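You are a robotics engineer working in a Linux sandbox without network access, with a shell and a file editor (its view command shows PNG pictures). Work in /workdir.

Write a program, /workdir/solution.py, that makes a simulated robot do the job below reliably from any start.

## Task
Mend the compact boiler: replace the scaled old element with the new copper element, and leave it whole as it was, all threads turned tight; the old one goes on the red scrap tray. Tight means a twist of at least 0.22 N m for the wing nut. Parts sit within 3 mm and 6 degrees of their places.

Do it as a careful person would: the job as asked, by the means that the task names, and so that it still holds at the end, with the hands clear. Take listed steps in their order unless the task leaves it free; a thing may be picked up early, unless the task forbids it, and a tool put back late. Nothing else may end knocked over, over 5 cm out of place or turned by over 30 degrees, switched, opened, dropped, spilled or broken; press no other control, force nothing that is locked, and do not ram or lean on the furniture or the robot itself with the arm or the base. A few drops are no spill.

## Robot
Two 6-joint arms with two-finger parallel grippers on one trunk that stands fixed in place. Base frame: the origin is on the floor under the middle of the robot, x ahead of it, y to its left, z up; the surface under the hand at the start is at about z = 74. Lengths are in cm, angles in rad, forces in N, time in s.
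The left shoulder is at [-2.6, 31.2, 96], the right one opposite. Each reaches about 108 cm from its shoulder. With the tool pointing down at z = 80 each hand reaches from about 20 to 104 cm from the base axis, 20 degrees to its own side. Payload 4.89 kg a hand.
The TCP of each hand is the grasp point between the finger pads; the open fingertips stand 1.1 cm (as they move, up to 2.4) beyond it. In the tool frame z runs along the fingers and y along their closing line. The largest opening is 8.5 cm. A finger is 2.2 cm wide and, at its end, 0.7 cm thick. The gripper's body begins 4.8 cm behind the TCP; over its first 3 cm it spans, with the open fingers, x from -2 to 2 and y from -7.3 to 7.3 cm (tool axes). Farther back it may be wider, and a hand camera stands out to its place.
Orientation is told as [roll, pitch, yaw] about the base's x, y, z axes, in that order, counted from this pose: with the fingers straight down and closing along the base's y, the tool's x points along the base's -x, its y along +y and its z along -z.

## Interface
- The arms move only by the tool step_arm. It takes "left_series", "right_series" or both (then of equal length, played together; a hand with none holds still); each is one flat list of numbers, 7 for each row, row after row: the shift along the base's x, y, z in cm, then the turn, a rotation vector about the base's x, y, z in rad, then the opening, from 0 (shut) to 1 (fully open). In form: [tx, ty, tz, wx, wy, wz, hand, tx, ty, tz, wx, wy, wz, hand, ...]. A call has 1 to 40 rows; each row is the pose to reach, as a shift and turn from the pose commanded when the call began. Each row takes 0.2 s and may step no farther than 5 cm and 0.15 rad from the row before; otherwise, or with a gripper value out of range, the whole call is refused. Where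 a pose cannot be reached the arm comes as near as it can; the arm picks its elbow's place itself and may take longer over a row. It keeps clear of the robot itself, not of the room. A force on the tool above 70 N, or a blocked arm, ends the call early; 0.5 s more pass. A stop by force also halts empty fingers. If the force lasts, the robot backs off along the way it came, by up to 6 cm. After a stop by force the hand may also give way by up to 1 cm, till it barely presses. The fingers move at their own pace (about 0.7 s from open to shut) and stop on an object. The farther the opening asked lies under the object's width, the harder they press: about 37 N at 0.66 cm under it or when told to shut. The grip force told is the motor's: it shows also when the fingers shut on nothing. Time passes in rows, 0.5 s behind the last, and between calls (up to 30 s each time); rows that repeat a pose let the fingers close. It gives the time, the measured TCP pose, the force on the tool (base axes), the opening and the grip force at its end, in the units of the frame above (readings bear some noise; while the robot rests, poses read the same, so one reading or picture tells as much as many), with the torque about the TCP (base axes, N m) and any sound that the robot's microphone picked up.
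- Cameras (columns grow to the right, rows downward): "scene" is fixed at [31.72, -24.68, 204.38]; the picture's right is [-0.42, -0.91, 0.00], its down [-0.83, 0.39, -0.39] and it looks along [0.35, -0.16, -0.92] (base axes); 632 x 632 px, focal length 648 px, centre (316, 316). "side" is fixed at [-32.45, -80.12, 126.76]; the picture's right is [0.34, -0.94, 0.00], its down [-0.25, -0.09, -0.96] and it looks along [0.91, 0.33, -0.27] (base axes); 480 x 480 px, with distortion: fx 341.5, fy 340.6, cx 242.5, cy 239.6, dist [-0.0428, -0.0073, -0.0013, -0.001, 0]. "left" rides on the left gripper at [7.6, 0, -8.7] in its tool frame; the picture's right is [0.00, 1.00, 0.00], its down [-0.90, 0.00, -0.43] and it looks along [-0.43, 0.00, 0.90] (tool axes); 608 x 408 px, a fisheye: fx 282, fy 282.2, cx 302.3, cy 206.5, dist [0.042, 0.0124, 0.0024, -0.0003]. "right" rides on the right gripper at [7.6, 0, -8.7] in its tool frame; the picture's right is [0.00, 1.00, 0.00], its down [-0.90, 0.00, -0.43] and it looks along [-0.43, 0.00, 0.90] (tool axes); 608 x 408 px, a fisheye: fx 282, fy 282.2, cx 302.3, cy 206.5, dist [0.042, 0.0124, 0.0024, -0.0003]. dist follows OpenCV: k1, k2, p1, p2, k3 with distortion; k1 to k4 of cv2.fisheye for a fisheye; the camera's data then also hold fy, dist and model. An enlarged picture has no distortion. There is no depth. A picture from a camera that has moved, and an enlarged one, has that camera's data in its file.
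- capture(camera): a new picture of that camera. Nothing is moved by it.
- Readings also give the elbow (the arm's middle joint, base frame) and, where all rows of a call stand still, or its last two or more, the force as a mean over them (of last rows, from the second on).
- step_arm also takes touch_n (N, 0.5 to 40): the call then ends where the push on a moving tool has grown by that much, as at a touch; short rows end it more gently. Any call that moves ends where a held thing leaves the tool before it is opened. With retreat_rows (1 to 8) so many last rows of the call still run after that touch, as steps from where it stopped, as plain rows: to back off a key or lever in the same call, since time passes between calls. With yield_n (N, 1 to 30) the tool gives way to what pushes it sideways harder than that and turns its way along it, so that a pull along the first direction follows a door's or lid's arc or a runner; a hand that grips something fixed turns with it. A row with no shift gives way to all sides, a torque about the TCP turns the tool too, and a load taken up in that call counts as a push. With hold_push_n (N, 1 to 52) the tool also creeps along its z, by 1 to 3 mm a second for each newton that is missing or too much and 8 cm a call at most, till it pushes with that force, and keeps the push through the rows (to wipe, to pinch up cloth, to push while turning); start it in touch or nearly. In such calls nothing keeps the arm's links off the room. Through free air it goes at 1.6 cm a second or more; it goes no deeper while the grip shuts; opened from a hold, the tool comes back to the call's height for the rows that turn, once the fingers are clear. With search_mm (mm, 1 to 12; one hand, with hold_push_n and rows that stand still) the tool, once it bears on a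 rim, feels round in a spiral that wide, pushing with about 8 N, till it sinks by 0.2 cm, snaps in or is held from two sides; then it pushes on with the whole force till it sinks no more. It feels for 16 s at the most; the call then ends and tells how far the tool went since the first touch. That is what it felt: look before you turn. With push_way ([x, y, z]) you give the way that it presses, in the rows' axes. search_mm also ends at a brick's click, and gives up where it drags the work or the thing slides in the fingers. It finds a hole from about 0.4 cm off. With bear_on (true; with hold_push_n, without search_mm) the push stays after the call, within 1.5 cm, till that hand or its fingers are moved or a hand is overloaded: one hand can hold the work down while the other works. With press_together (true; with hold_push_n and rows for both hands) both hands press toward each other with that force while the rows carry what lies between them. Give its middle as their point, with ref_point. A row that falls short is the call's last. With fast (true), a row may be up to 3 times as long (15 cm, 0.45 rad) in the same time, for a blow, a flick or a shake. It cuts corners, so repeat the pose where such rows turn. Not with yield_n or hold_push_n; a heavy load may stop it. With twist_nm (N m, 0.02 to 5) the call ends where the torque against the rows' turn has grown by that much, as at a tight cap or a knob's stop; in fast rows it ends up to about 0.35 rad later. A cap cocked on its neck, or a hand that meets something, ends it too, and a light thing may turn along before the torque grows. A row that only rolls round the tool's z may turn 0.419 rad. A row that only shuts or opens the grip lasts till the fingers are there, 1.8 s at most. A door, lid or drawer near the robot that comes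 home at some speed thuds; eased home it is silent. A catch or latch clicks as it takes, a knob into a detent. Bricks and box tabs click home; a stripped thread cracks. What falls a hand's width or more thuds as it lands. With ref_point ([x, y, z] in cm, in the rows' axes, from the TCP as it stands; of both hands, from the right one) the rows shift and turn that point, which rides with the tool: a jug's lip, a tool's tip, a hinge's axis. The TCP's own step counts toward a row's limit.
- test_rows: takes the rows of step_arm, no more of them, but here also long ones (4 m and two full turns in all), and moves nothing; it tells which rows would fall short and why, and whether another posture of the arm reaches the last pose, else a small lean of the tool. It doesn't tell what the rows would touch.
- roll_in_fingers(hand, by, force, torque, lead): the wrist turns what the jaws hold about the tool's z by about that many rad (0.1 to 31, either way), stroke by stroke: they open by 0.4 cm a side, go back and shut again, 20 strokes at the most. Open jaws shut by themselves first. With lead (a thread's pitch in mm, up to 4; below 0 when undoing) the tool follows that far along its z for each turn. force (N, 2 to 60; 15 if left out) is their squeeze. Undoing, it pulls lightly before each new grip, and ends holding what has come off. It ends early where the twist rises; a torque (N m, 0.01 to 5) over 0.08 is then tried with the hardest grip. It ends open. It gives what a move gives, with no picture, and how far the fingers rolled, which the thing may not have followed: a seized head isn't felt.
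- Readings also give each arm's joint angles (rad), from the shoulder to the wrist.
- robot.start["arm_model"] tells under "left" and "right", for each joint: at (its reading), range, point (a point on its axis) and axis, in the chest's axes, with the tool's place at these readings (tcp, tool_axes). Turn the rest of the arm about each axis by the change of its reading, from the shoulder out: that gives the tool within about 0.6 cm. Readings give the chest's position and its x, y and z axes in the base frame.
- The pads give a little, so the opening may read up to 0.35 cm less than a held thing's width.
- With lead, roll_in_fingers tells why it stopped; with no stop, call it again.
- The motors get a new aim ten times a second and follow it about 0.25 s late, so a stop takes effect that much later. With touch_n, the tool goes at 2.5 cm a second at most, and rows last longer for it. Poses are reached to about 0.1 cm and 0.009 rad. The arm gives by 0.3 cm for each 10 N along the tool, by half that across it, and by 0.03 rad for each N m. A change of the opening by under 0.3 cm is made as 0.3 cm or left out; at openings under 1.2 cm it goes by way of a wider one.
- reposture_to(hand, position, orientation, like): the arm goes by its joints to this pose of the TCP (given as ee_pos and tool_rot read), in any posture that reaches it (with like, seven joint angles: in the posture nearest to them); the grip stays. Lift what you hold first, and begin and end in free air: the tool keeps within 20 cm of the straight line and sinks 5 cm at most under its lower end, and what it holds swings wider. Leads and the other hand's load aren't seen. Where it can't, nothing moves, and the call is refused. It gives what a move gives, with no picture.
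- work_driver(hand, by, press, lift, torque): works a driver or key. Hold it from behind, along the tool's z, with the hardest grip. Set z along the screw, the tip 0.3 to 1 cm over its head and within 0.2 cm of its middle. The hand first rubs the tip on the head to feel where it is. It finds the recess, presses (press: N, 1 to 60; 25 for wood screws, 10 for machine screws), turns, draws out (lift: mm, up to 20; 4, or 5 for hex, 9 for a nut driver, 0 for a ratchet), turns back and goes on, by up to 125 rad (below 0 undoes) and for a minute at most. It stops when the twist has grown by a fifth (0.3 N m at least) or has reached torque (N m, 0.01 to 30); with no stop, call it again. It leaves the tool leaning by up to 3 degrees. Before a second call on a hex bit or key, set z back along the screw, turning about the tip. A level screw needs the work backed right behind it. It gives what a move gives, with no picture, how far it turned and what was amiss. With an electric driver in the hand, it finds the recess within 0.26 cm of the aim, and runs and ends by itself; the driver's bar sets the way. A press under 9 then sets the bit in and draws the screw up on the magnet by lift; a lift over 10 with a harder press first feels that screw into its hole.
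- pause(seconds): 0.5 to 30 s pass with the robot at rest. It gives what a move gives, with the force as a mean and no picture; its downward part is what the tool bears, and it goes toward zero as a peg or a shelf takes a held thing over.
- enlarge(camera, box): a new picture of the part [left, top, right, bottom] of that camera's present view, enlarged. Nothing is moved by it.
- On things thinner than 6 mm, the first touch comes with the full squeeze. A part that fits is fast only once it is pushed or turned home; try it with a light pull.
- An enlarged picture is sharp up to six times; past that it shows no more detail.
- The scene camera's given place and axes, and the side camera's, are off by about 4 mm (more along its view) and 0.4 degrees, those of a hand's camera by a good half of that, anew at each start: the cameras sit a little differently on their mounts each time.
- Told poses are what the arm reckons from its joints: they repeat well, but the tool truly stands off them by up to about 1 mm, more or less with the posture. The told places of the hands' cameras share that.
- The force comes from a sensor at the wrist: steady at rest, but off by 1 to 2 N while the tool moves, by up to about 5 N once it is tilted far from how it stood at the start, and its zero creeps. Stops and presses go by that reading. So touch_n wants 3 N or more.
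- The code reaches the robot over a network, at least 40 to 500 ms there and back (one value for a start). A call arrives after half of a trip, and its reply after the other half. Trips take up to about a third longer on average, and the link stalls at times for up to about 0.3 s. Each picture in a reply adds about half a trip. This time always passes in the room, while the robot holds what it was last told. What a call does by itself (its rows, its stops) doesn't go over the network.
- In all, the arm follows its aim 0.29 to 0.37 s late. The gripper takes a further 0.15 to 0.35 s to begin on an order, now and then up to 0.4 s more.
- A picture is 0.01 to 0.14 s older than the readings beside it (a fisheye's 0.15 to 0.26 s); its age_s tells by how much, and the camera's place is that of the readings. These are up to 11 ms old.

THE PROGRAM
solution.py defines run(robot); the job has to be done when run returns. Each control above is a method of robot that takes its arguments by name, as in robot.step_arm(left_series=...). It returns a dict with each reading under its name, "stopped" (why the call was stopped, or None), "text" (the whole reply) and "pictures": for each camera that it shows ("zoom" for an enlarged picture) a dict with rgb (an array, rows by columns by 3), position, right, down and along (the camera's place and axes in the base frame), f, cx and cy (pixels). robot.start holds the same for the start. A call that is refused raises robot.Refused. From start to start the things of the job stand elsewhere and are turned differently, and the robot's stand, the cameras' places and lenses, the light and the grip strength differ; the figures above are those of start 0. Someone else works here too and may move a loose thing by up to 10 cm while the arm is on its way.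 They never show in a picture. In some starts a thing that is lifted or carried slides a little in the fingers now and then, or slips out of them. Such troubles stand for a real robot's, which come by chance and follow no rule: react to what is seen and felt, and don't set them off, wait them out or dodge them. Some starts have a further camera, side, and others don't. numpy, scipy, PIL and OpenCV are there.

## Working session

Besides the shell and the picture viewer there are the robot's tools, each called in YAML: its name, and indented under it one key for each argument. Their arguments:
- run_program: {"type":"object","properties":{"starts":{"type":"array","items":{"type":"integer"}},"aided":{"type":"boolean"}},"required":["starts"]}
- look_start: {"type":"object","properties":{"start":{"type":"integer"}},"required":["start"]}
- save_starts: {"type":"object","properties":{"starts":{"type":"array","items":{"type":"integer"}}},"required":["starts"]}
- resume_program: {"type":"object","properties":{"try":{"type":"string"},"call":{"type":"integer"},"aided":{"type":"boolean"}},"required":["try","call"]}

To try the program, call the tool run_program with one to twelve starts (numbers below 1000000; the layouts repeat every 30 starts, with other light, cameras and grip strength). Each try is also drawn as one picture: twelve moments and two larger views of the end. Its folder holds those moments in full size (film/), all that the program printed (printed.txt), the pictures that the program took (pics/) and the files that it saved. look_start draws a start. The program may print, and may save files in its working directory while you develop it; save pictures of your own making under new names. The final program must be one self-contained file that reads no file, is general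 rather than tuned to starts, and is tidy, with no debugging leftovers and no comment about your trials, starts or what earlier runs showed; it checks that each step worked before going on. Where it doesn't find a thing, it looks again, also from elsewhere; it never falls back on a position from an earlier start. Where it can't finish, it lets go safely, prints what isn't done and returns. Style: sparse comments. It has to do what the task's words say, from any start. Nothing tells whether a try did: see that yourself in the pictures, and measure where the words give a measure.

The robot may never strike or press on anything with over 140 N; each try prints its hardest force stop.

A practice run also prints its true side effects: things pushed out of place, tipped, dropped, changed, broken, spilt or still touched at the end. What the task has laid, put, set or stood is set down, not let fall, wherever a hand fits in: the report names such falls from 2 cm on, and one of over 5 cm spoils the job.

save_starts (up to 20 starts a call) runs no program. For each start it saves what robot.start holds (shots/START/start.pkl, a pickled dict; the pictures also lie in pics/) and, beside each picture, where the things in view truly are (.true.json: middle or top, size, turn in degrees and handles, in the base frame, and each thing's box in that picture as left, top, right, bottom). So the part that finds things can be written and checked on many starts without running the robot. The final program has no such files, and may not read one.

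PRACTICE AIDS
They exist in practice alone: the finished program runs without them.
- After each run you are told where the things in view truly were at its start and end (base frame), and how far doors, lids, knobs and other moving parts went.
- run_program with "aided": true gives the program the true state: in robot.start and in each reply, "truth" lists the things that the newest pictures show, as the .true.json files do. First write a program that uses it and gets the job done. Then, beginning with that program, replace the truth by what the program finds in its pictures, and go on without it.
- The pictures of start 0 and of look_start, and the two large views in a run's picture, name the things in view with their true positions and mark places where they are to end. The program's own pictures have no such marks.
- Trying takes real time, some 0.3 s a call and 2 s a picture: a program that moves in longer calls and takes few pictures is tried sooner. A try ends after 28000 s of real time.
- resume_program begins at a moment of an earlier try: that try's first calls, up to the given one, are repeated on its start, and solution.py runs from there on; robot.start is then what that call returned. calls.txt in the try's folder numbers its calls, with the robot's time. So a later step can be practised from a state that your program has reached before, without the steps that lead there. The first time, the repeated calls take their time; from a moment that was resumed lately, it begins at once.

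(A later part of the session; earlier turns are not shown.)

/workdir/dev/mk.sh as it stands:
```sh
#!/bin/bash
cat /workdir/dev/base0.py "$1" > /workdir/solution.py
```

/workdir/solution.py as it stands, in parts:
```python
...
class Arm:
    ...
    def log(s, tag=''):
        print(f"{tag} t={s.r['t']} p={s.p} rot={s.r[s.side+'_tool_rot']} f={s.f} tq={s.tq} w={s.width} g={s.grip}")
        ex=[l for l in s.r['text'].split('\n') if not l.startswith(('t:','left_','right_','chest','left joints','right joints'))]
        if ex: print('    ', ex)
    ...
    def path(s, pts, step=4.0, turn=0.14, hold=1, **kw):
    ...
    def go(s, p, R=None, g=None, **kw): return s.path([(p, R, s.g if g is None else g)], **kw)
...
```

```bash
cd /workdir; cut -c1-200 runs/008_start8/printed.txt | grep -v "^ *\[(" | head -60; cut -c1-220 runs/009_start8/printed.txt | grep -v "^ *\[(" | head -40
```

```text
above t=173.9 p=[79.71 32.97 96.01] rot=[-0.003, -0.002, 1.609] f=[-0.7  0.  -0.6] tq=[ 0.01 -0.09  0.01] w=1.47 g=46.5
touch t=177.7 p=[79.67 32.87 94.71] rot=[-0.002, -0.002, 1.609] f=[-0.6 -0.5  0. ] tq=[ 0.05 -0.08  0.01] w=1.47 g=46.8
     ["stopped in row 15 (left hand): the force on the tool changed by as much as was asked; the commanded pose now lies on the row's line, as far along as the tool got"]
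press t=179.2 p=[79.68 32.87 94.71] rot=[-0.002, -0.002, 1.609] f=[-4.  -0.4  4. ] tq=[0.06 0.02 0.01] w=1.47 g=46.6
q t=180.9 p=[79.64 32.89 94.69] rot=[0.0, 0.0, 0.834] f=[-5.3 -0.4  4.3] tq=[ 0.08 -0.1   0.03] w=1.47 g=46.5
q t=182.7 p=[79.63 32.93 94.67] rot=[0.002, 0.0, 0.045] f=[-4.7  0.   3.9] tq=[ 0.   -0.09  0.06] w=1.47 g=46.4
q t=184.4 p=[79.64 32.96 94.65] rot=[0.002, 0.0, -0.736] f=[-4.7 -0.5  4. ] tq=[ 0.08 -0.11  0.05] w=1.47 g=46.1
q t=186.2 p=[79.68 32.98 94.63] rot=[0.003, 0.0, -1.525] f=[-2.   2.1  4.1] tq=[ 0.03 -0.06  0.03] w=1.47 g=46.8
pulltest t=187.7 p=[79.68 32.98 94.64] rot=[0.001, 0.002, -1.527] f=[-0.3  2.3 -5.3] tq=[ 0.05 -0.16  0.03] w=1.47 g=47.1
0 z=94.58 t=194.6 p=[79.68 32.88 94.51] rot=[0.005, 0.0, -1.531] f=[-5.3 -0.5  0.3] tq=[ 0.02 -0.16  0.05] w=1.47 g=47.0
1 z=94.52 t=201.6 p=[79.69 32.88 94.47] rot=[0.005, -0.002, -1.524] f=[-1.5 -3.8 -0.7] tq=[ 0.11 -0.11  0.04] w=1.47 g=46.8
2 z=94.45 t=208.4 p=[79.67 32.9  94.46] rot=[0.005, 0.0, -1.527] f=[-4.8 -0.3 -0.2] tq=[ 0.01 -0.07  0.04] w=1.47 g=46.9
3 z=94.39 t=215.1 p=[79.7  32.93 94.39] rot=[0.0, 0.0, -1.525] f=[-4.4 -0.4 -0.4] tq=[ 0.08 -0.06  0.03] w=1.47 g=46.5
4 z=94.33 t=222.1 p=[79.71 32.93 94.31] rot=[0.004, -0.002, -1.524] f=[-3.5 -0.1 -0.1] tq=[ 0.   -0.07  0.04] w=1.47 g=47.1
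5 z=94.27 t=228.9 p=[79.71 32.94 94.26] rot=[0.004, -0.002, -1.524] f=[-1.7 -0.1 -0.4] tq=[ 0.02 -0.12  0.05] w=1.47 g=46.4
6 z=94.20 t=235.8 p=[79.7  32.92 94.22] rot=[0.006, -0.002, -1.524] f=[-0.9 -0.2 -0.3] tq=[ 0.03 -0.07  0.04] w=1.47 g=47.0
7 z=94.14 t=242.7 p=[79.72 32.93 94.14] rot=[0.004, 0.0, -1.524] f=[-0.6 -0.3 -0.1] tq=[ 0.07 -0.04  0.04] w=1.47 g=47.0
8 z=94.08 t=249.6 p=[79.7  32.95 94.08] rot=[0.004, 0.0, -1.524] f=[-1.  -0.5 -0.4] tq=[ 0.07 -0.12  0.03] w=1.47 g=46.6
9 z=94.02 t=256.5 p=[79.72 32.93 93.99] rot=[0.004, -0.002, -1.524] f=[-0.7 -0.5 -0.4] tq=[ 0.09 -0.07  0.05] w=1.47 g=47.1
1.51 t=264.0 p=[79.73 32.92 94.03] rot=[0.002, -0.002, 1.517] f=[-1.1  0.3 -0.3] tq=[-0.03 -0.05  0.03] w=1.47 g=46.7
     ([79.7, 33.0, 92.2], 87.0, 0)
1.41 t=265.1 p=[79.73 32.91 94.02] rot=[0.001, -0.002, 1.417] f=[-0.7 -0.6  0.5] tq=[ 0.08 -0.06  0.04] w=1.47 g=46.8
     ([79.7, 33.0, 92.2], 82.0, 0)
1.31 t=266.3 p=[79.73 32.91 94.02] rot=[0.002, -0.002, 1.317] f=[-0.9 -0.4  0. ] tq=[ 0.07 -0.1   0.04] w=1.47 g=46.6
     ([79.7, 33.0, 92.2], 76.0, 0)
1.21 t=267.4 p=[79.73 32.91 94.02] rot=[0.002, -0.002, 1.217] f=[-0.8 -0.4 -0.2] tq=[ 0.07 -0.08  0.03] w=1.47 g=47.3
     ([79.7, 33.0, 92.2], 70.0, 0)
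1.11 t=268.6 p=[79.72 32.91 94.02] rot=[0.002, -0.002, 1.115] f=[-1.   0.1 -0.6] tq=[ 0.   -0.12  0.03] w=1.47 g=47.4
     ([79.7, 33.0, 92.2], 64.0, 0)
1.01 t=269.7 p=[79.72 32.92 94.02] rot=[0.002, -0.002, 1.019] f=[-0.7  0.1 -0.1] tq=[ 0.01 -0.07  0.05] w=1.47 g=46.7
     ([79.7, 33.0, 92.2], 59.0, 0)
0.91 t=270.8 p=[79.72 32.92 94.01] rot=[0.002, -0.002, 0.916] f=[-1.   0.1 -0.6] tq=[-0.01 -0.12  0.04] w=1.47 g=46.3
     ([79.7, 33.0, 92.2], 53.0, 0)
0.81 t=272.0 p=[79.72 32.92 94.01] rot=[0.002, -0.002, 0.819] f=[-0.8 -0.2 -0.3] tq=[ 0.04 -0.09  0.05] w=1.47 g=46.9
     ([79.7, 33.0, 92.2], 47.0, 0)
0.71 t=273.1 p=[79.72 32.92 94.01] rot=[0.001, -0.002, 0.719] f=[-0.7 -0.3 -0.4] tq=[ 0.06 -0.09  0.04] w=1.47 g=46.4
     ([79.7, 33.0, 92.2], 42.0, 0)
0.61 t=274.2 p=[79.72 32.92 94.01] rot=[0.002, -0.002, 0.62] f=[-1.1 -0.1  0. ] tq=[ 0.01 -0.12  0.04] w=1.47 g=46.3
     ([79.7, 33.0, 92.2], 36.0, 0)
0.51 t=275.4 p=[79.72 32.92 94.01] rot=[0.002, -0.002, 0.518] f=[-1.1 -0.7 -0.3] tq=[ 0.12 -0.13  0.03] w=1.47 g=47.2
     ([79.7, 33.0, 92.2], 30.0, 0)
0.41 t=276.5 p=[79.72 32.92 94.  ] rot=[0.002, -0.001, 0.419] f=[-0.9 -0.6  0.3] tq=[ 0.1  -0.1   0.03] w=1.47 g=47.0
     ([79.7, 33.0, 92.2], 24.0, 0)
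0.31 t=277.6 p=[79.71 32.92 94.  ] rot=[0.002, -0.002, 0.319] f=[-1.  -0.7 -0.2] tq=[ 0.15 -0.11  0.02] w=1.47 g=46.5
     ([79.7, 33.0, 92.2], 19.0, 0)
0.21 t=278.8 p=[79.71 32.92 94.  ] rot=[0.002, -0.002, 0.22] f=[-0.4 -0.4 -0.1] tq=[ 0.07 -0.01  0.04] w=1.47 g=46.9
     ([79.7, 33.0, 92.2], 13.0, 0)
0.11 t=279.9 p=[79.71 32.92 94.  ] rot=[0.002, -0.002, 0.12] f=[-0.7 -0.8  0. ] tq=[ 0.13 -0.07  0.03] w=1.47 g=46.6
     ([79.7, 33.0, 92.2], 7.0, 0)
0.01 t=281.0 p=[79.71 32.93 94.  ] rot=[0.002, -0.002, 0.019] f=[-0.6 -0.5  0.1] tq=[ 0.08 -0.07  0.02] w=1.47 g=46.7
     ([79.7, 33.0, 92.2], 1.0, 0)
-0.09 t=282.1 p=[79.71 32.93 93.99] rot=[0.001, -0.002, -0.08] f=[-1.  -0.4 -0.2] tq=[ 0.09 -0.12  0.04] w=1.47 g=46.7
     ([79.7, 33.0, 92.2], -4.0, 0)
-0.19 t=284.2 p=[79.71 32.93 93.99] rot=[0.002, -0.001, -0.183] f=[-0.6 -0.4  0. ] tq=[ 0.07 -0.02  0.03] w=1.47 g=46.7
     ([79.7, 33.0, 92.2], -10.0, 0)
-0.29 t=285.3 p=[79.71 32.93 93.99] rot=[0.002, -0.002, -0.283] f=[-1.1 -0.7 -3.2] tq=[ 0.1  -0.1   0.04] w=1.47 g=46.9
     ([79.7, 33.0, 92.2], -16.0, 0)
-0.39 t=286.5 p=[79.71 32.93 93.99] rot=[0.001, -0.002, -0.383] f=[-1.3 -0.7 -3.1] tq=[ 0.08 -0.09  0.04] w=1.47 g=47.3
     ([79.7, 33.0, 92.2], -21.0, 0)
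-0.49 t=287.6 p=[79.72 32.93 93.99] rot=[0.002, -0.002, -0.485] f=[-1.2 -0.7 -3.5] tq=[ 0.09 -0.05  0.04] w=1.47 g=46.7
nut down t=181.1 p=[71.12 30.36 93.02] rot=[-0.002, 0.002, 0.047] f=[-1.2 -0.1  1.3] tq=[ 0.04 -0.17  0.02] w=1.47 g=46.8
     ["stopped in row 15 (left hand): the force on the tool changed by as much as was asked; the commanded pose now lies on the row's line, as far along as the tool got"]
   settle [ 0.003 -0.004  0.   ] [0.004 0.    0.003]
   settle [-0.007 -0.004  0.   ] [0.004 0.    0.003]
   settle [-0.007 -0.004  0.   ] [-0.005 -0.    -0.005]
   settle [-0.007  0.006 -0.01 ] [0.004 0.    0.003]
at nut t=194.9 p=[80.35 17.33 93.96] rot=[0.0, 0.005, -1.534] f=[-0.5 -0.2 -0.1] tq=[ 0.04 -0.08  0.01] w=4.35 g=0.0
off t=290.2 p=[80.35 17.31 95.  ] rot=[0.001, 0.001, 1.611] f=[-0.2 -0.3 -0.6] tq=[ 0.04 -0.01 -0.01] w=1.47 g=47.0
nut down t=300.8 p=[71.2  27.62 93.04] rot=[0.003, 0.004, 0.044] f=[-0.2  0.2  0.4] tq=[-0.02 -0.02  0.  ] w=1.47 g=47.0
     ["stopped in row 15 (left hand): the force on the tool changed by as much as was asked; the commanded pose now lies on the row's line, as far along as the tool got"]
   settle [-0.02  0.06  0.01] [ 0.003 -0.002  0.   ]
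   settle [-0.02 -0.05 -0.01] [-0.005 -0.001 -0.001]
   settle [-0.02 -0.04 -0.01] [ 0.004 -0.002  0.   ]
at frame t=328.3 p=[80.   25.08 92.87] rot=[0.004, 0.002, -1.531] f=[-1.   0.2 -0.2] tq=[-0.02 -0.13  0.02] w=7.05 g=0.0
grip t=330.5 p=[80.   25.08 92.89] rot=[0.004, 0.002, -1.531] f=[-0.9  0.1  0. ] tq=[ 0.   -0.11  0.03] w=5.61 g=46.2
lifted t=334.1 p=[79.98 25.08 96.37] rot=[0.004, 0.002, -1.531] f=[-0.2  0.  -2.1] tq=[ 0.    0.   -0.01] w=5.61 g=46.2
frame down t=341.3 p=[71.56 17.13 92.3 ] rot=[0.004, 0.002, -1.531] f=[-0.3 -0.5 -0.5] tq=[ 0.12 -0.05 -0.01] w=5.61 g=45.8
     ["stopped in row 15 (left hand): the force on the tool changed by as much as was asked; the commanded pose now lies on the row's line, as far along as the tool got"]
   settle [-0.03  0.02 -0.02] [-0.002  0.002  0.003]
   settle [-0.03  0.01 -0.01] [-0.002 -0.     0.003]
   settle [0.05 0.02 0.07] [ 0.007  0.001 -0.005]
at boss t=376.0 p=[80.   25.21 93.82] rot=[0.002, 0.0, 0.037] f=[ 0.  -0.4  0.4] tq=[0.06 0.01 0.02] w=3.6 g=0.1
grip t=377.7 p=[80.   25.19 93.84] rot=[0.0, 0.0, 0.037] f=[ 0.  -1.6  0.4] tq=[0.11 0.   0.02] w=2.04 g=46.2
pull t=379.4 p=[80.01 25.19 94.04] rot=[0.002, 0.0, 0.037] f=[-0.7  0.  -3. ] tq=[ 0.01 -0.1   0.01] w=2.04 g=47.2
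pull t=380.8 p=[80.03 25.19 94.31] rot=[0.002, 0.0, 0.037] f=[-1.   0.1 -3.4] tq=[-0.03 -0.13  0.  ] w=2.04 g=47.1
pull t=382.1 p=[80.04 25.18 94.7 ] rot=[0.002, 0.0, 0.037] f=[-0.3 -0.2 -3.3] tq=[ 0.02 -0.04 -0.01] w=2.04 g=46.5
pull t=383.5 p=[80.02 25.19 95.04] rot=[0.002, 0.0, 0.037] f=[-0.4 -0.6 -3.1] tq=[ 0.08 -0.05  0.  ] w=2.04 g=46.6
out t=387.0 p=[ 79.99  25.21 106.51] rot=[0.002, 0.0, 0.037] f=[-0.8  0.1 -3.4] tq=[-0.02 -0.12 -0.02] w=2.04 g=47.0
```

```bash
mkdir -p /workdir/src && cd /workdir/src && cat > a_geom.py <<'E'
import itertools
import math

import cv2
import numpy as np
from scipy.spatial import ConvexHull

X, Y, Z = np.eye(3)
DOWN = np.diag([-1.0, 1.0, -1.0])


class Trouble(Exception):
    """A step did not work."""


class Slipped(Trouble):
    """The part is no longer in the fingers."""


# ---------------------------------------------------------------- poses

def rot(vector):
    return cv2.Rodrigues(np.asarray(vector, float))[0]


def rotvec(R):
    axis = np.array([R[2, 1] - R[1, 2], R[0, 2] - R[2, 0], R[1, 0] - R[0, 1]]) / 2
    sine, cosine = np.linalg.norm(axis), (np.trace(R[:3, :3]) - 1) / 2
    if cosine > -0.99:
        return axis * (math.atan2(sine, cosine) / max(sine, 1e-12))
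    outer = (R[:3, :3] + R[:3, :3].T) / 2 - cosine * np.eye(3)
    way = unit(outer[np.argmax(np.diag(outer))])
    return way * math.atan2(sine, cosine) * (1 if way @ axis >= 0 else -1)


def unit(vector):
    return vector / np.maximum(np.linalg.norm(vector, axis=-1, keepdims=True), 1e-12)


def wrap(angle, period=2 * math.pi):
    return (angle + period / 2) % period - period / 2


def pose(position=(0, 0, 0), R=np.eye(3)):
    T = np.eye(4)
    T[:3, :3], T[:3, 3] = R, position
    return T


def flat(x, y, z=0.0, yaw=0.0):
    return pose((x, y, z), rot(Z * yaw))


def inv(T):
    return pose(-T[:3, :3].T @ T[:3, 3], T[:3, :3].T)


def apply(T, points):
    return np.asarray(points, float) @ T[:3, :3].T + T[:3, 3]


def shifted(T, shift):
    return pose(T[:3, 3] + shift, T[:3, :3])


def turned(T, vector, about):
    R = rot(vector)
    return pose(about + R @ (T[:3, 3] - about), R @ T[:3, :3])


def between(A, B, share):
    R = rot(rotvec(B[:3, :3] @ A[:3, :3].T) * share) @ A[:3, :3]
    return pose(A[:3, 3] + (B[:3, 3] - A[:3, 3]) * share, R)


def gap(A, B):
    return np.linalg.norm(A[:3, 3] - B[:3, 3]), np.linalg.norm(rotvec(A[:3, :3] @ B[:3, :3].T))


def heading(vector):
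    return math.atan2(vector[1], vector[0])


def lean(axis):
    """The level rotation vector that takes the vertical onto this axis."""
    return unit(np.cross(Z, axis)) * math.acos(np.clip(axis[2], -1, 1))


def tilt(T):
    return math.acos(np.clip(T[2, 2], -1, 1))


def yaw_of(T):
    return heading(rot(-lean(T[:3, 2])) @ T[:3, 0])
E
cat > /tmp/kin.py <<'E'
import sys; sys.path.insert(0,'/workdir/src')
from a_geom import *
import pickle
from scipy.spatial.transform import Rotation as Rot
for _ in range(2000):
    v=np.random.randn(3); v=unit(v)*np.random.choice([np.random.rand()*3.14159,3.1415,1e-5,3.05])
    assert np.allclose(rotvec(rot(v)),v,atol=1e-6),(v,rotvec(rot(v)))
print('ok')
E
python3 /tmp/kin.py
cd /workdir; cat > dev/e9.py <<'E'
def run(robot):
    t0=time.time()
    L=Arm(robot,'left'); Rr=Arm(robot,'right')
    L.go([32,28,122]); Rr.go([32,-28,122])
    L.log('L'); Rr.log('R')
    pics={}
    for c in robot.start['pictures']:
        r=robot.capture(camera=c); pics[c]=r['pictures'][c]
    pickle.dump(pics,open('home.pkl','wb'))
    print('clock',t0,time.time(),r['t'])
E
./dev/mk.sh e9.py 2>/dev/null || (cd dev; ./mk.sh e9.py); tail -12 solution.py
```

```text
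ok
    return [(p0 + (p1 - p0) * i / n, down(y0 + (y1 - y0) * i / n), g) for i in range(1, n + 1)]
UP = np.array([0, 0, 1.0])
def run(robot):
    t0=time.time()
    L=Arm(robot,'left'); Rr=Arm(robot,'right')
    L.go([32,28,122]); Rr.go([32,-28,122])
    L.log('L'); Rr.log('R')
    pics={}
    for c in robot.start['pictures']:
        r=robot.capture(camera=c); pics[c]=r['pictures'][c]
    pickle.dump(pics,open('home.pkl','wb'))
    print('clock',t0,time.time(),r['t'])
```

run_program:
  starts: [0,1,2,4,5,7,9,11,12,13,14,3]
  aided: true

```text
start 0: the program crashed; ended at 5 s after 6 calls; force stops 0; side effects: none; picture: runs/011_start0/film.png
truly, at the start (base frame, cm): new copper element middle [73.3, -59.2, 81.2], turned -171.0 degrees; service cover middle [80.9, -31.1, 93.6], turned -125.0 degrees; red scrap tray top [95.9, -9.3, 75.6], turned -125.0 degrees
truly, at the end (base frame, cm): new copper element middle [73.3, -59.2, 81.2], turned -171.0 degrees; service cover middle [80.9, -31.1, 93.6], turned -125.0 degrees; red scrap tray top [95.9, -9.3, 75.6], turned -125.0 degrees
L t=2.5 p=[ 31.98  27.94 121.96] rot=[-0.002, 0.0, 0.0] f=[ 0.3 -0.5  0. ] tq=[0.08 0.03 0.  ] w=8.52 g=0.1
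R t=4.7 p=[ 31.92 -28.02 122.06] rot=[0.0, -0.002, 0.0] f=[ 0.4  0.1 -0.4] tq=[-0.02  0.07  0.01] w=8.52 g=0.0
Traceback (most recent call last):
  File "solution.py", line 106, in run
    print('clock',t0,time.time(),r['t'])
                                 ~^^^^^
KeyError: 't'

start 1: the program crashed; ended at 8 s after 6 calls; force stops 0; side effects: none; picture: runs/011_start1/film.png
truly, at the start (base frame, cm): new copper element middle [96.5, -5.8, 81.2], turned 107.0 degrees; service cover middle [87.7, 20.6, 93.6], turned -87.0 degrees; red scrap tray top [86.3, 47.1, 75.6], turned -87.0 degrees
truly, at the end (base frame, cm): new copper element middle [96.5, -5.8, 81.2], turned 107.0 degrees; service cover middle [87.7, 20.6, 93.6], turned -87.0 degrees; red scrap tray top [86.3, 47.1, 75.6], turned -87.0 degrees
L t=2.4 p=[ 31.95  28.05 122.04] rot=[0.0, 0.0, 0.0] f=[0.5 0.2 0. ] tq=[-0.01  0.03  0.  ] w=8.53 g=0.1
R t=5.1 p=[ 31.96 -27.99 121.99] rot=[0.004, -0.002, -0.003] f=[0.2 0.5 0. ] tq=[-0.06  0.03  0.01] w=8.53 g=0.1
Traceback (most recent call last):
  File "solution.py", line 106, in run
    print('clock',t0,time.time(),r['t'])
                                 ~^^^^^
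KeyError: 't'

start 2: the program crashed; ended at 6 s after 6 calls; force stops 0; side effects: none; picture: runs/011_start2/film.png
truly, at the start (base frame, cm): new copper element middle [88.9, -29.5, 79.2], turned -2.0 degrees; service cover middle [82.7, -0.9, 93.6], turned -103.0 degrees; red scrap tray top [88.9, 24.8, 75.6], turned -103.0 degrees
truly, at the end (base frame, cm): new copper element middle [88.9, -29.5, 79.2], turned -2.0 degrees; service cover middle [82.7, -0.9, 93.6], turned -103.0 degrees; red scrap tray top [88.9, 24.8, 75.6], turned -103.0 degrees
L t=2.2 p=[ 31.95  28.   121.96] rot=[-0.002, 0.0, -0.002] f=[ 0.8 -0.3 -1. ] tq=[0.05 0.11 0.  ] w=8.52 g=0.0
R t=4.6 p=[ 31.98 -27.94 121.92] rot=[0.004, 0.0, -0.001] f=[ 0.6 -0.4  0.2] tq=[ 0.06  0.08 -0.03] w=8.52 g=0.0
Traceback (most recent call last):
  File "solution.py", line 106, in run
    print('clock',t0,time.time(),r['t'])
                                 ~^^^^^
KeyError: 't'

start 4: the program crashed; ended at 6 s after 6 calls; force stops 0; side effects: none; picture: runs/011_start4/film.png
truly, at the start (base frame, cm): new copper element middle [74.5, -16.6, 81.2], turned 101.0 degrees; service cover middle [80.8, 11.0, 93.6], turned -92.0 degrees; red scrap tray top [81.9, 37.5, 75.6], turned -92.0 degrees
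truly, at the end (base frame, cm): new copper element middle [74.5, -16.6, 81.2], turned 101.0 degrees; service cover middle [80.8, 11.0, 93.6], turned -92.0 degrees; red scrap tray top [81.9, 37.5, 75.6], turned -92.0 degrees
L t=2.0 p=[ 31.93  27.99 122.  ] rot=[0.0, -0.001, 0.0] f=[-0.3 -0.3  0.3] tq=[ 0.05 -0.04 -0.01] w=8.51 g=0.1
     ['head pan, tilt: [0.028, 0.712]']
R t=4.5 p=[ 31.98 -27.99 122.03] rot=[0.002, -0.002, 0.0] f=[-0.1  0.2  0.3] tq=[-0.02 -0.02 -0.01] w=8.51 g=0.0
     ['head pan, tilt: [0.028, 0.712]']
Traceback (most recent call last):
  File "solution.py", line 106, in run
    print('clock',t0,time.time(),r['t'])
                                 ~^^^^^
KeyError: 't'

start 5: the program crashed; ended at 6 s after 6 calls; force stops 0; side effects: none; picture: runs/011_start5/film.png
truly, at the start (base frame, cm): new copper element middle [94.1, -12.6, 81.2], turned 104.0 degrees; service cover middle [84.9, 17.5, 93.6], turned -92.0 degrees; red scrap tray top [86.0, 44.0, 75.6], turned -92.0 degrees
truly, at the end (base frame, cm): new copper element middle [94.1, -12.6, 81.2], turned 104.0 degrees; service cover middle [84.9, 17.5, 93.6], turned -92.0 degrees; red scrap tray top [86.0, 44.0, 75.6], turned -92.0 degrees
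L t=2.2 p=[ 32.    28.01 122.  ] rot=[0.0, 0.0, 0.0] f=[0.1 0.5 0.4] tq=[-0.06  0.01  0.  ] w=8.51 g=0.0
R t=4.5 p=[ 32.02 -27.98 122.  ] rot=[0.002, 0.0, 0.002] f=[-0.1  0.2  0.4] tq=[-0.03  0.02  0.02] w=8.51 g=0.0
Traceback (most recent call last):
  File "solution.py", line 106, in run
    print('clock',t0,time.time(),r['t'])
                                 ~^^^^^
KeyError: 't'

start 7: the program crashed; ended at 6 s after 6 calls; force stops 0; side effects: none; picture: runs/011_start7/film.png
truly, at the start (base frame, cm): new copper element middle [99.4, -6.6, 81.2], turned -134.0 degrees; service cover middle [86.6, 20.3, 93.6], turned -85.0 degrees; red scrap tray top [84.2, 46.7, 75.6], turned -85.0 degrees; scrap tray middle [84.2, 46.7, 76.7], turned -85.0 degrees
truly, at the end (base frame, cm): new copper element middle [99.4, -6.6, 81.2], turned -134.0 degrees; service cover middle [86.6, 20.3, 93.6], turned -85.0 degrees; red scrap tray top [84.2, 46.7, 75.6], turned -85.0 degrees
L t=3.0 p=[ 31.94  28.05 122.01] rot=[0.0, -0.002, 0.0] f=[ 0.7 -0.1  0.3] tq=[0.01 0.12 0.02] w=8.52 g=0.0
R t=5.2 p=[ 32.   -27.96 122.02] rot=[-0.002, 0.0, 0.0] f=[ 0.5  0.1 -0.1] tq=[0.   0.05 0.01] w=8.52 g=0.0
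Traceback (most recent call last):
  File "solution.py", line 106, in run
    print('clock',t0,time.time(),r['t'])
                                 ~^^^^^
KeyError: 't'

start 9: the program crashed; ended at 6 s after 6 calls; force stops 0; side effects: none; picture: runs/011_start9/film.png
truly, at the start (base frame, cm): new copper element middle [79.4, -51.5, 81.2], turned 113.0 degrees; service cover middle [84.0, -22.5, 93.6], turned -121.0 degrees; red scrap tray top [97.7, 0.2, 75.6], turned -121.0 degrees
truly, at the end (base frame, cm): new copper element middle [79.4, -51.5, 81.2], turned 113.0 degrees; service cover middle [84.0, -22.5, 93.6], turned -121.0 degrees; red scrap tray top [97.7, 0.2, 75.6], turned -121.0 degrees
L t=2.6 p=[ 31.99  27.99 121.98] rot=[0.0, 0.0, 0.0] f=[ 0.1  0.  -0.1] tq=[ 0.01 -0.01 -0.01] w=8.52 g=0.0
R t=4.7 p=[ 31.95 -27.99 122.  ] rot=[-0.002, 0.002, -0.004] f=[ 0.5 -0.1  0.3] tq=[0.02 0.08 0.01] w=8.52 g=0.1
Traceback (most recent call last):
  File "solution.py", line 106, in run
    print('clock',t0,time.time(),r['t'])
                                 ~^^^^^
KeyError: 't'

start 11: the program crashed; ended at 5 s after 5 calls; force stops 0; side effects: none; picture: runs/011_start11/film.png
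truly, at the start (base frame, cm): new copper element middle [90.5, -11.3, 81.2], turned -179.0 degrees; service cover middle [88.4, 15.8, 93.6], turned -99.0 degrees; red scrap tray top [92.6, 41.9, 75.6], turned -99.0 degrees
truly, at the end (base frame, cm): new copper element middle [90.5, -11.3, 81.2], turned -179.0 degrees; service cover middle [88.4, 15.8, 93.6], turned -99.0 degrees; red scrap tray top [92.6, 41.9, 75.6], turned -99.0 degrees
L t=2.7 p=[ 31.96  28.09 122.03] rot=[0.0, -0.002, -0.001] f=[ 0.1  0.1 -0.2] tq=[-0.01  0.    0.  ] w=8.53 g=0.1
R t=4.9 p=[ 31.95 -27.96 121.95] rot=[0.002, 0.0, 0.0] f=[ 0.2 -0.2  0.7] tq=[0.05 0.02 0.  ] w=8.53 g=0.0
Traceback (most recent call last):
  File "solution.py", line 106, in run
    print('clock',t0,time.time(),r['t'])
                                 ~^^^^^
KeyError: 't'

start 12: the program crashed; ended at 7 s after 6 calls; force stops 0; side effects: none; picture: runs/011_start12/film.png
truly, at the start (base frame, cm): new copper element middle [94.1, -17.1, 81.2], turned 4.0 degrees; service cover middle [81.2, 11.4, 93.6], turned -87.0 degrees; red scrap tray top [79.7, 37.8, 75.6], turned -87.0 degrees; scrap tray middle [79.7, 37.8, 76.7], turned -87.0 degrees; compact boiler middle [82.2, 11.4, 83.9], turned -87.0 degrees
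truly, at the end (base frame, cm): new copper element middle [94.1, -17.1, 81.2], turned 4.0 degrees; service cover middle [81.2, 11.4, 93.6], turned -87.0 degrees; red scrap tray top [79.7, 37.8, 75.6], turned -87.0 degrees
L t=2.8 p=[ 31.97  28.08 121.97] rot=[0.0, 0.002, 0.002] f=[0.3 0.1 0.2] tq=[0.   0.03 0.01] w=8.52 g=0.1
R t=5.4 p=[ 31.99 -27.94 121.96] rot=[0.0, 0.0, 0.0] f=[ 0.5  0.2 -1.5] tq=[-0.02  0.08 -0.01] w=8.52 g=0.1
Traceback (most recent call last):
  File "solution.py", line 106, in run
    print('clock',t0,time.time(),r['t'])
                                 ~^^^^^
KeyError: 't'

start 13: the program crashed; ended at 4 s after 6 calls; force stops 0; side effects: none; picture: runs/011_start13/film.png
truly, at the start (base frame, cm): new copper element middle [66.0, -40.3, 81.2], turned -90.0 degrees; service cover middle [87.7, -20.0, 93.6], turned -122.0 degrees; red scrap tray top [101.8, 2.4, 75.6], turned -122.0 degrees
truly, at the end (base frame, cm): new copper element middle [66.0, -40.3, 81.2], turned -90.0 degrees; service cover middle [87.7, -20.0, 93.6], turned -122.0 degrees; red scrap tray top [101.8, 2.4, 75.6], turned -122.0 degrees
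L t=2.3 p=[ 32.02  28.01 121.99] rot=[-0.002, 0.0, 0.0] f=[ 0.4 -0.5 -0.5] tq=[0.08 0.04 0.  ] w=8.52 g=0.0
R t=4.0 p=[ 31.98 -28.02 121.97] rot=[0.0, -0.002, 0.0] f=[-0.8 -0.7 -0.2] tq=[ 0.09 -0.11 -0.02] w=8.52 g=0.0
Traceback (most recent call last):
  File "solution.py", line 106, in run
    print('clock',t0,time.time(),r['t'])
                                 ~^^^^^
KeyError: 't'

start 14: the program crashed; ended at 5 s after 5 calls; force stops 0; side effects: none; picture: runs/011_start14/film.png
truly, at the start (base frame, cm): new copper element middle [75.8, -7.1, 81.2], turned -138.0 degrees; service cover middle [84.8, 20.1, 93.6], turned -96.0 degrees; red scrap tray top [87.6, 46.5, 75.6], turned -96.0 degrees
truly, at the end (base frame, cm): new copper element middle [75.8, -7.1, 81.2], turned -138.0 degrees; service cover middle [84.8, 20.1, 93.6], turned -96.0 degrees; red scrap tray top [87.6, 46.5, 75.6], turned -96.0 degrees
L t=2.2 p=[ 31.98  28.   122.03] rot=[0.0, 0.0, 0.0] f=[ 0.  -0.3 -0.3] tq=[ 0.05 -0.02  0.  ] w=8.53 g=0.1
R t=4.5 p=[ 31.97 -28.03 121.97] rot=[0.003, 0.0, 0.0] f=[0.7 0.7 0.6] tq=[-0.09  0.1  -0.02] w=8.53 g=0.1
Traceback (most recent call last):
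  File "solution.py", line 106, in run
    print('clock',t0,time.time(),r['t'])
                                 ~^^^^^
KeyError: 't'

start 3: the program crashed; ended at 5 s after 6 calls; force stops 0; side effects: none; picture: runs/011_start3/film.png
truly, at the start (base frame, cm): new copper element middle [85.5, -41.3, 81.2], turned 91.0 degrees; service cover middle [82.4, -11.9, 93.6], turned -102.0 degrees; red scrap tray top [88.1, 14.0, 75.6], turned -102.0 degrees; blue t-shirt middle [81.3, -67.7, 78.4], its own corners (two of the hem, then the upper outer ends) [[72.0, -66.5, 74.3], [82.8, -66.1, 74.2], [70.7, -78.6, 75.2], [75.9, -60.4, 74.1]], the middle of its top edge [91.4, -73.2, 74.4], 12% lying open
truly, at the end (base frame, cm): new copper element middle [85.5, -41.3, 81.2], turned 91.0 degrees; service cover middle [82.4, -11.9, 93.6], turned -102.0 degrees; red scrap tray top [88.1, 14.0, 75.6], turned -102.0 degrees
L t=2.2 p=[ 31.97  27.98 121.98] rot=[0.0, 0.0, 0.0] f=[ 0.3 -0.1 -0.2] tq=[0.03 0.06 0.01] w=8.52 g=0.0
R t=5.1 p=[ 31.95 -28.03 121.99] rot=[0.0, -0.002, 0.0] f=[ 0.9 -1.2 -0.1] tq=[ 0.17  0.13 -0.01] w=8.52 g=0.1
Traceback (most recent call last):
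  File "solution.py", line 106, in run
    print('clock',t0,time.time(),r['t'])
                                 ~^^^^^
KeyError: 't'
```

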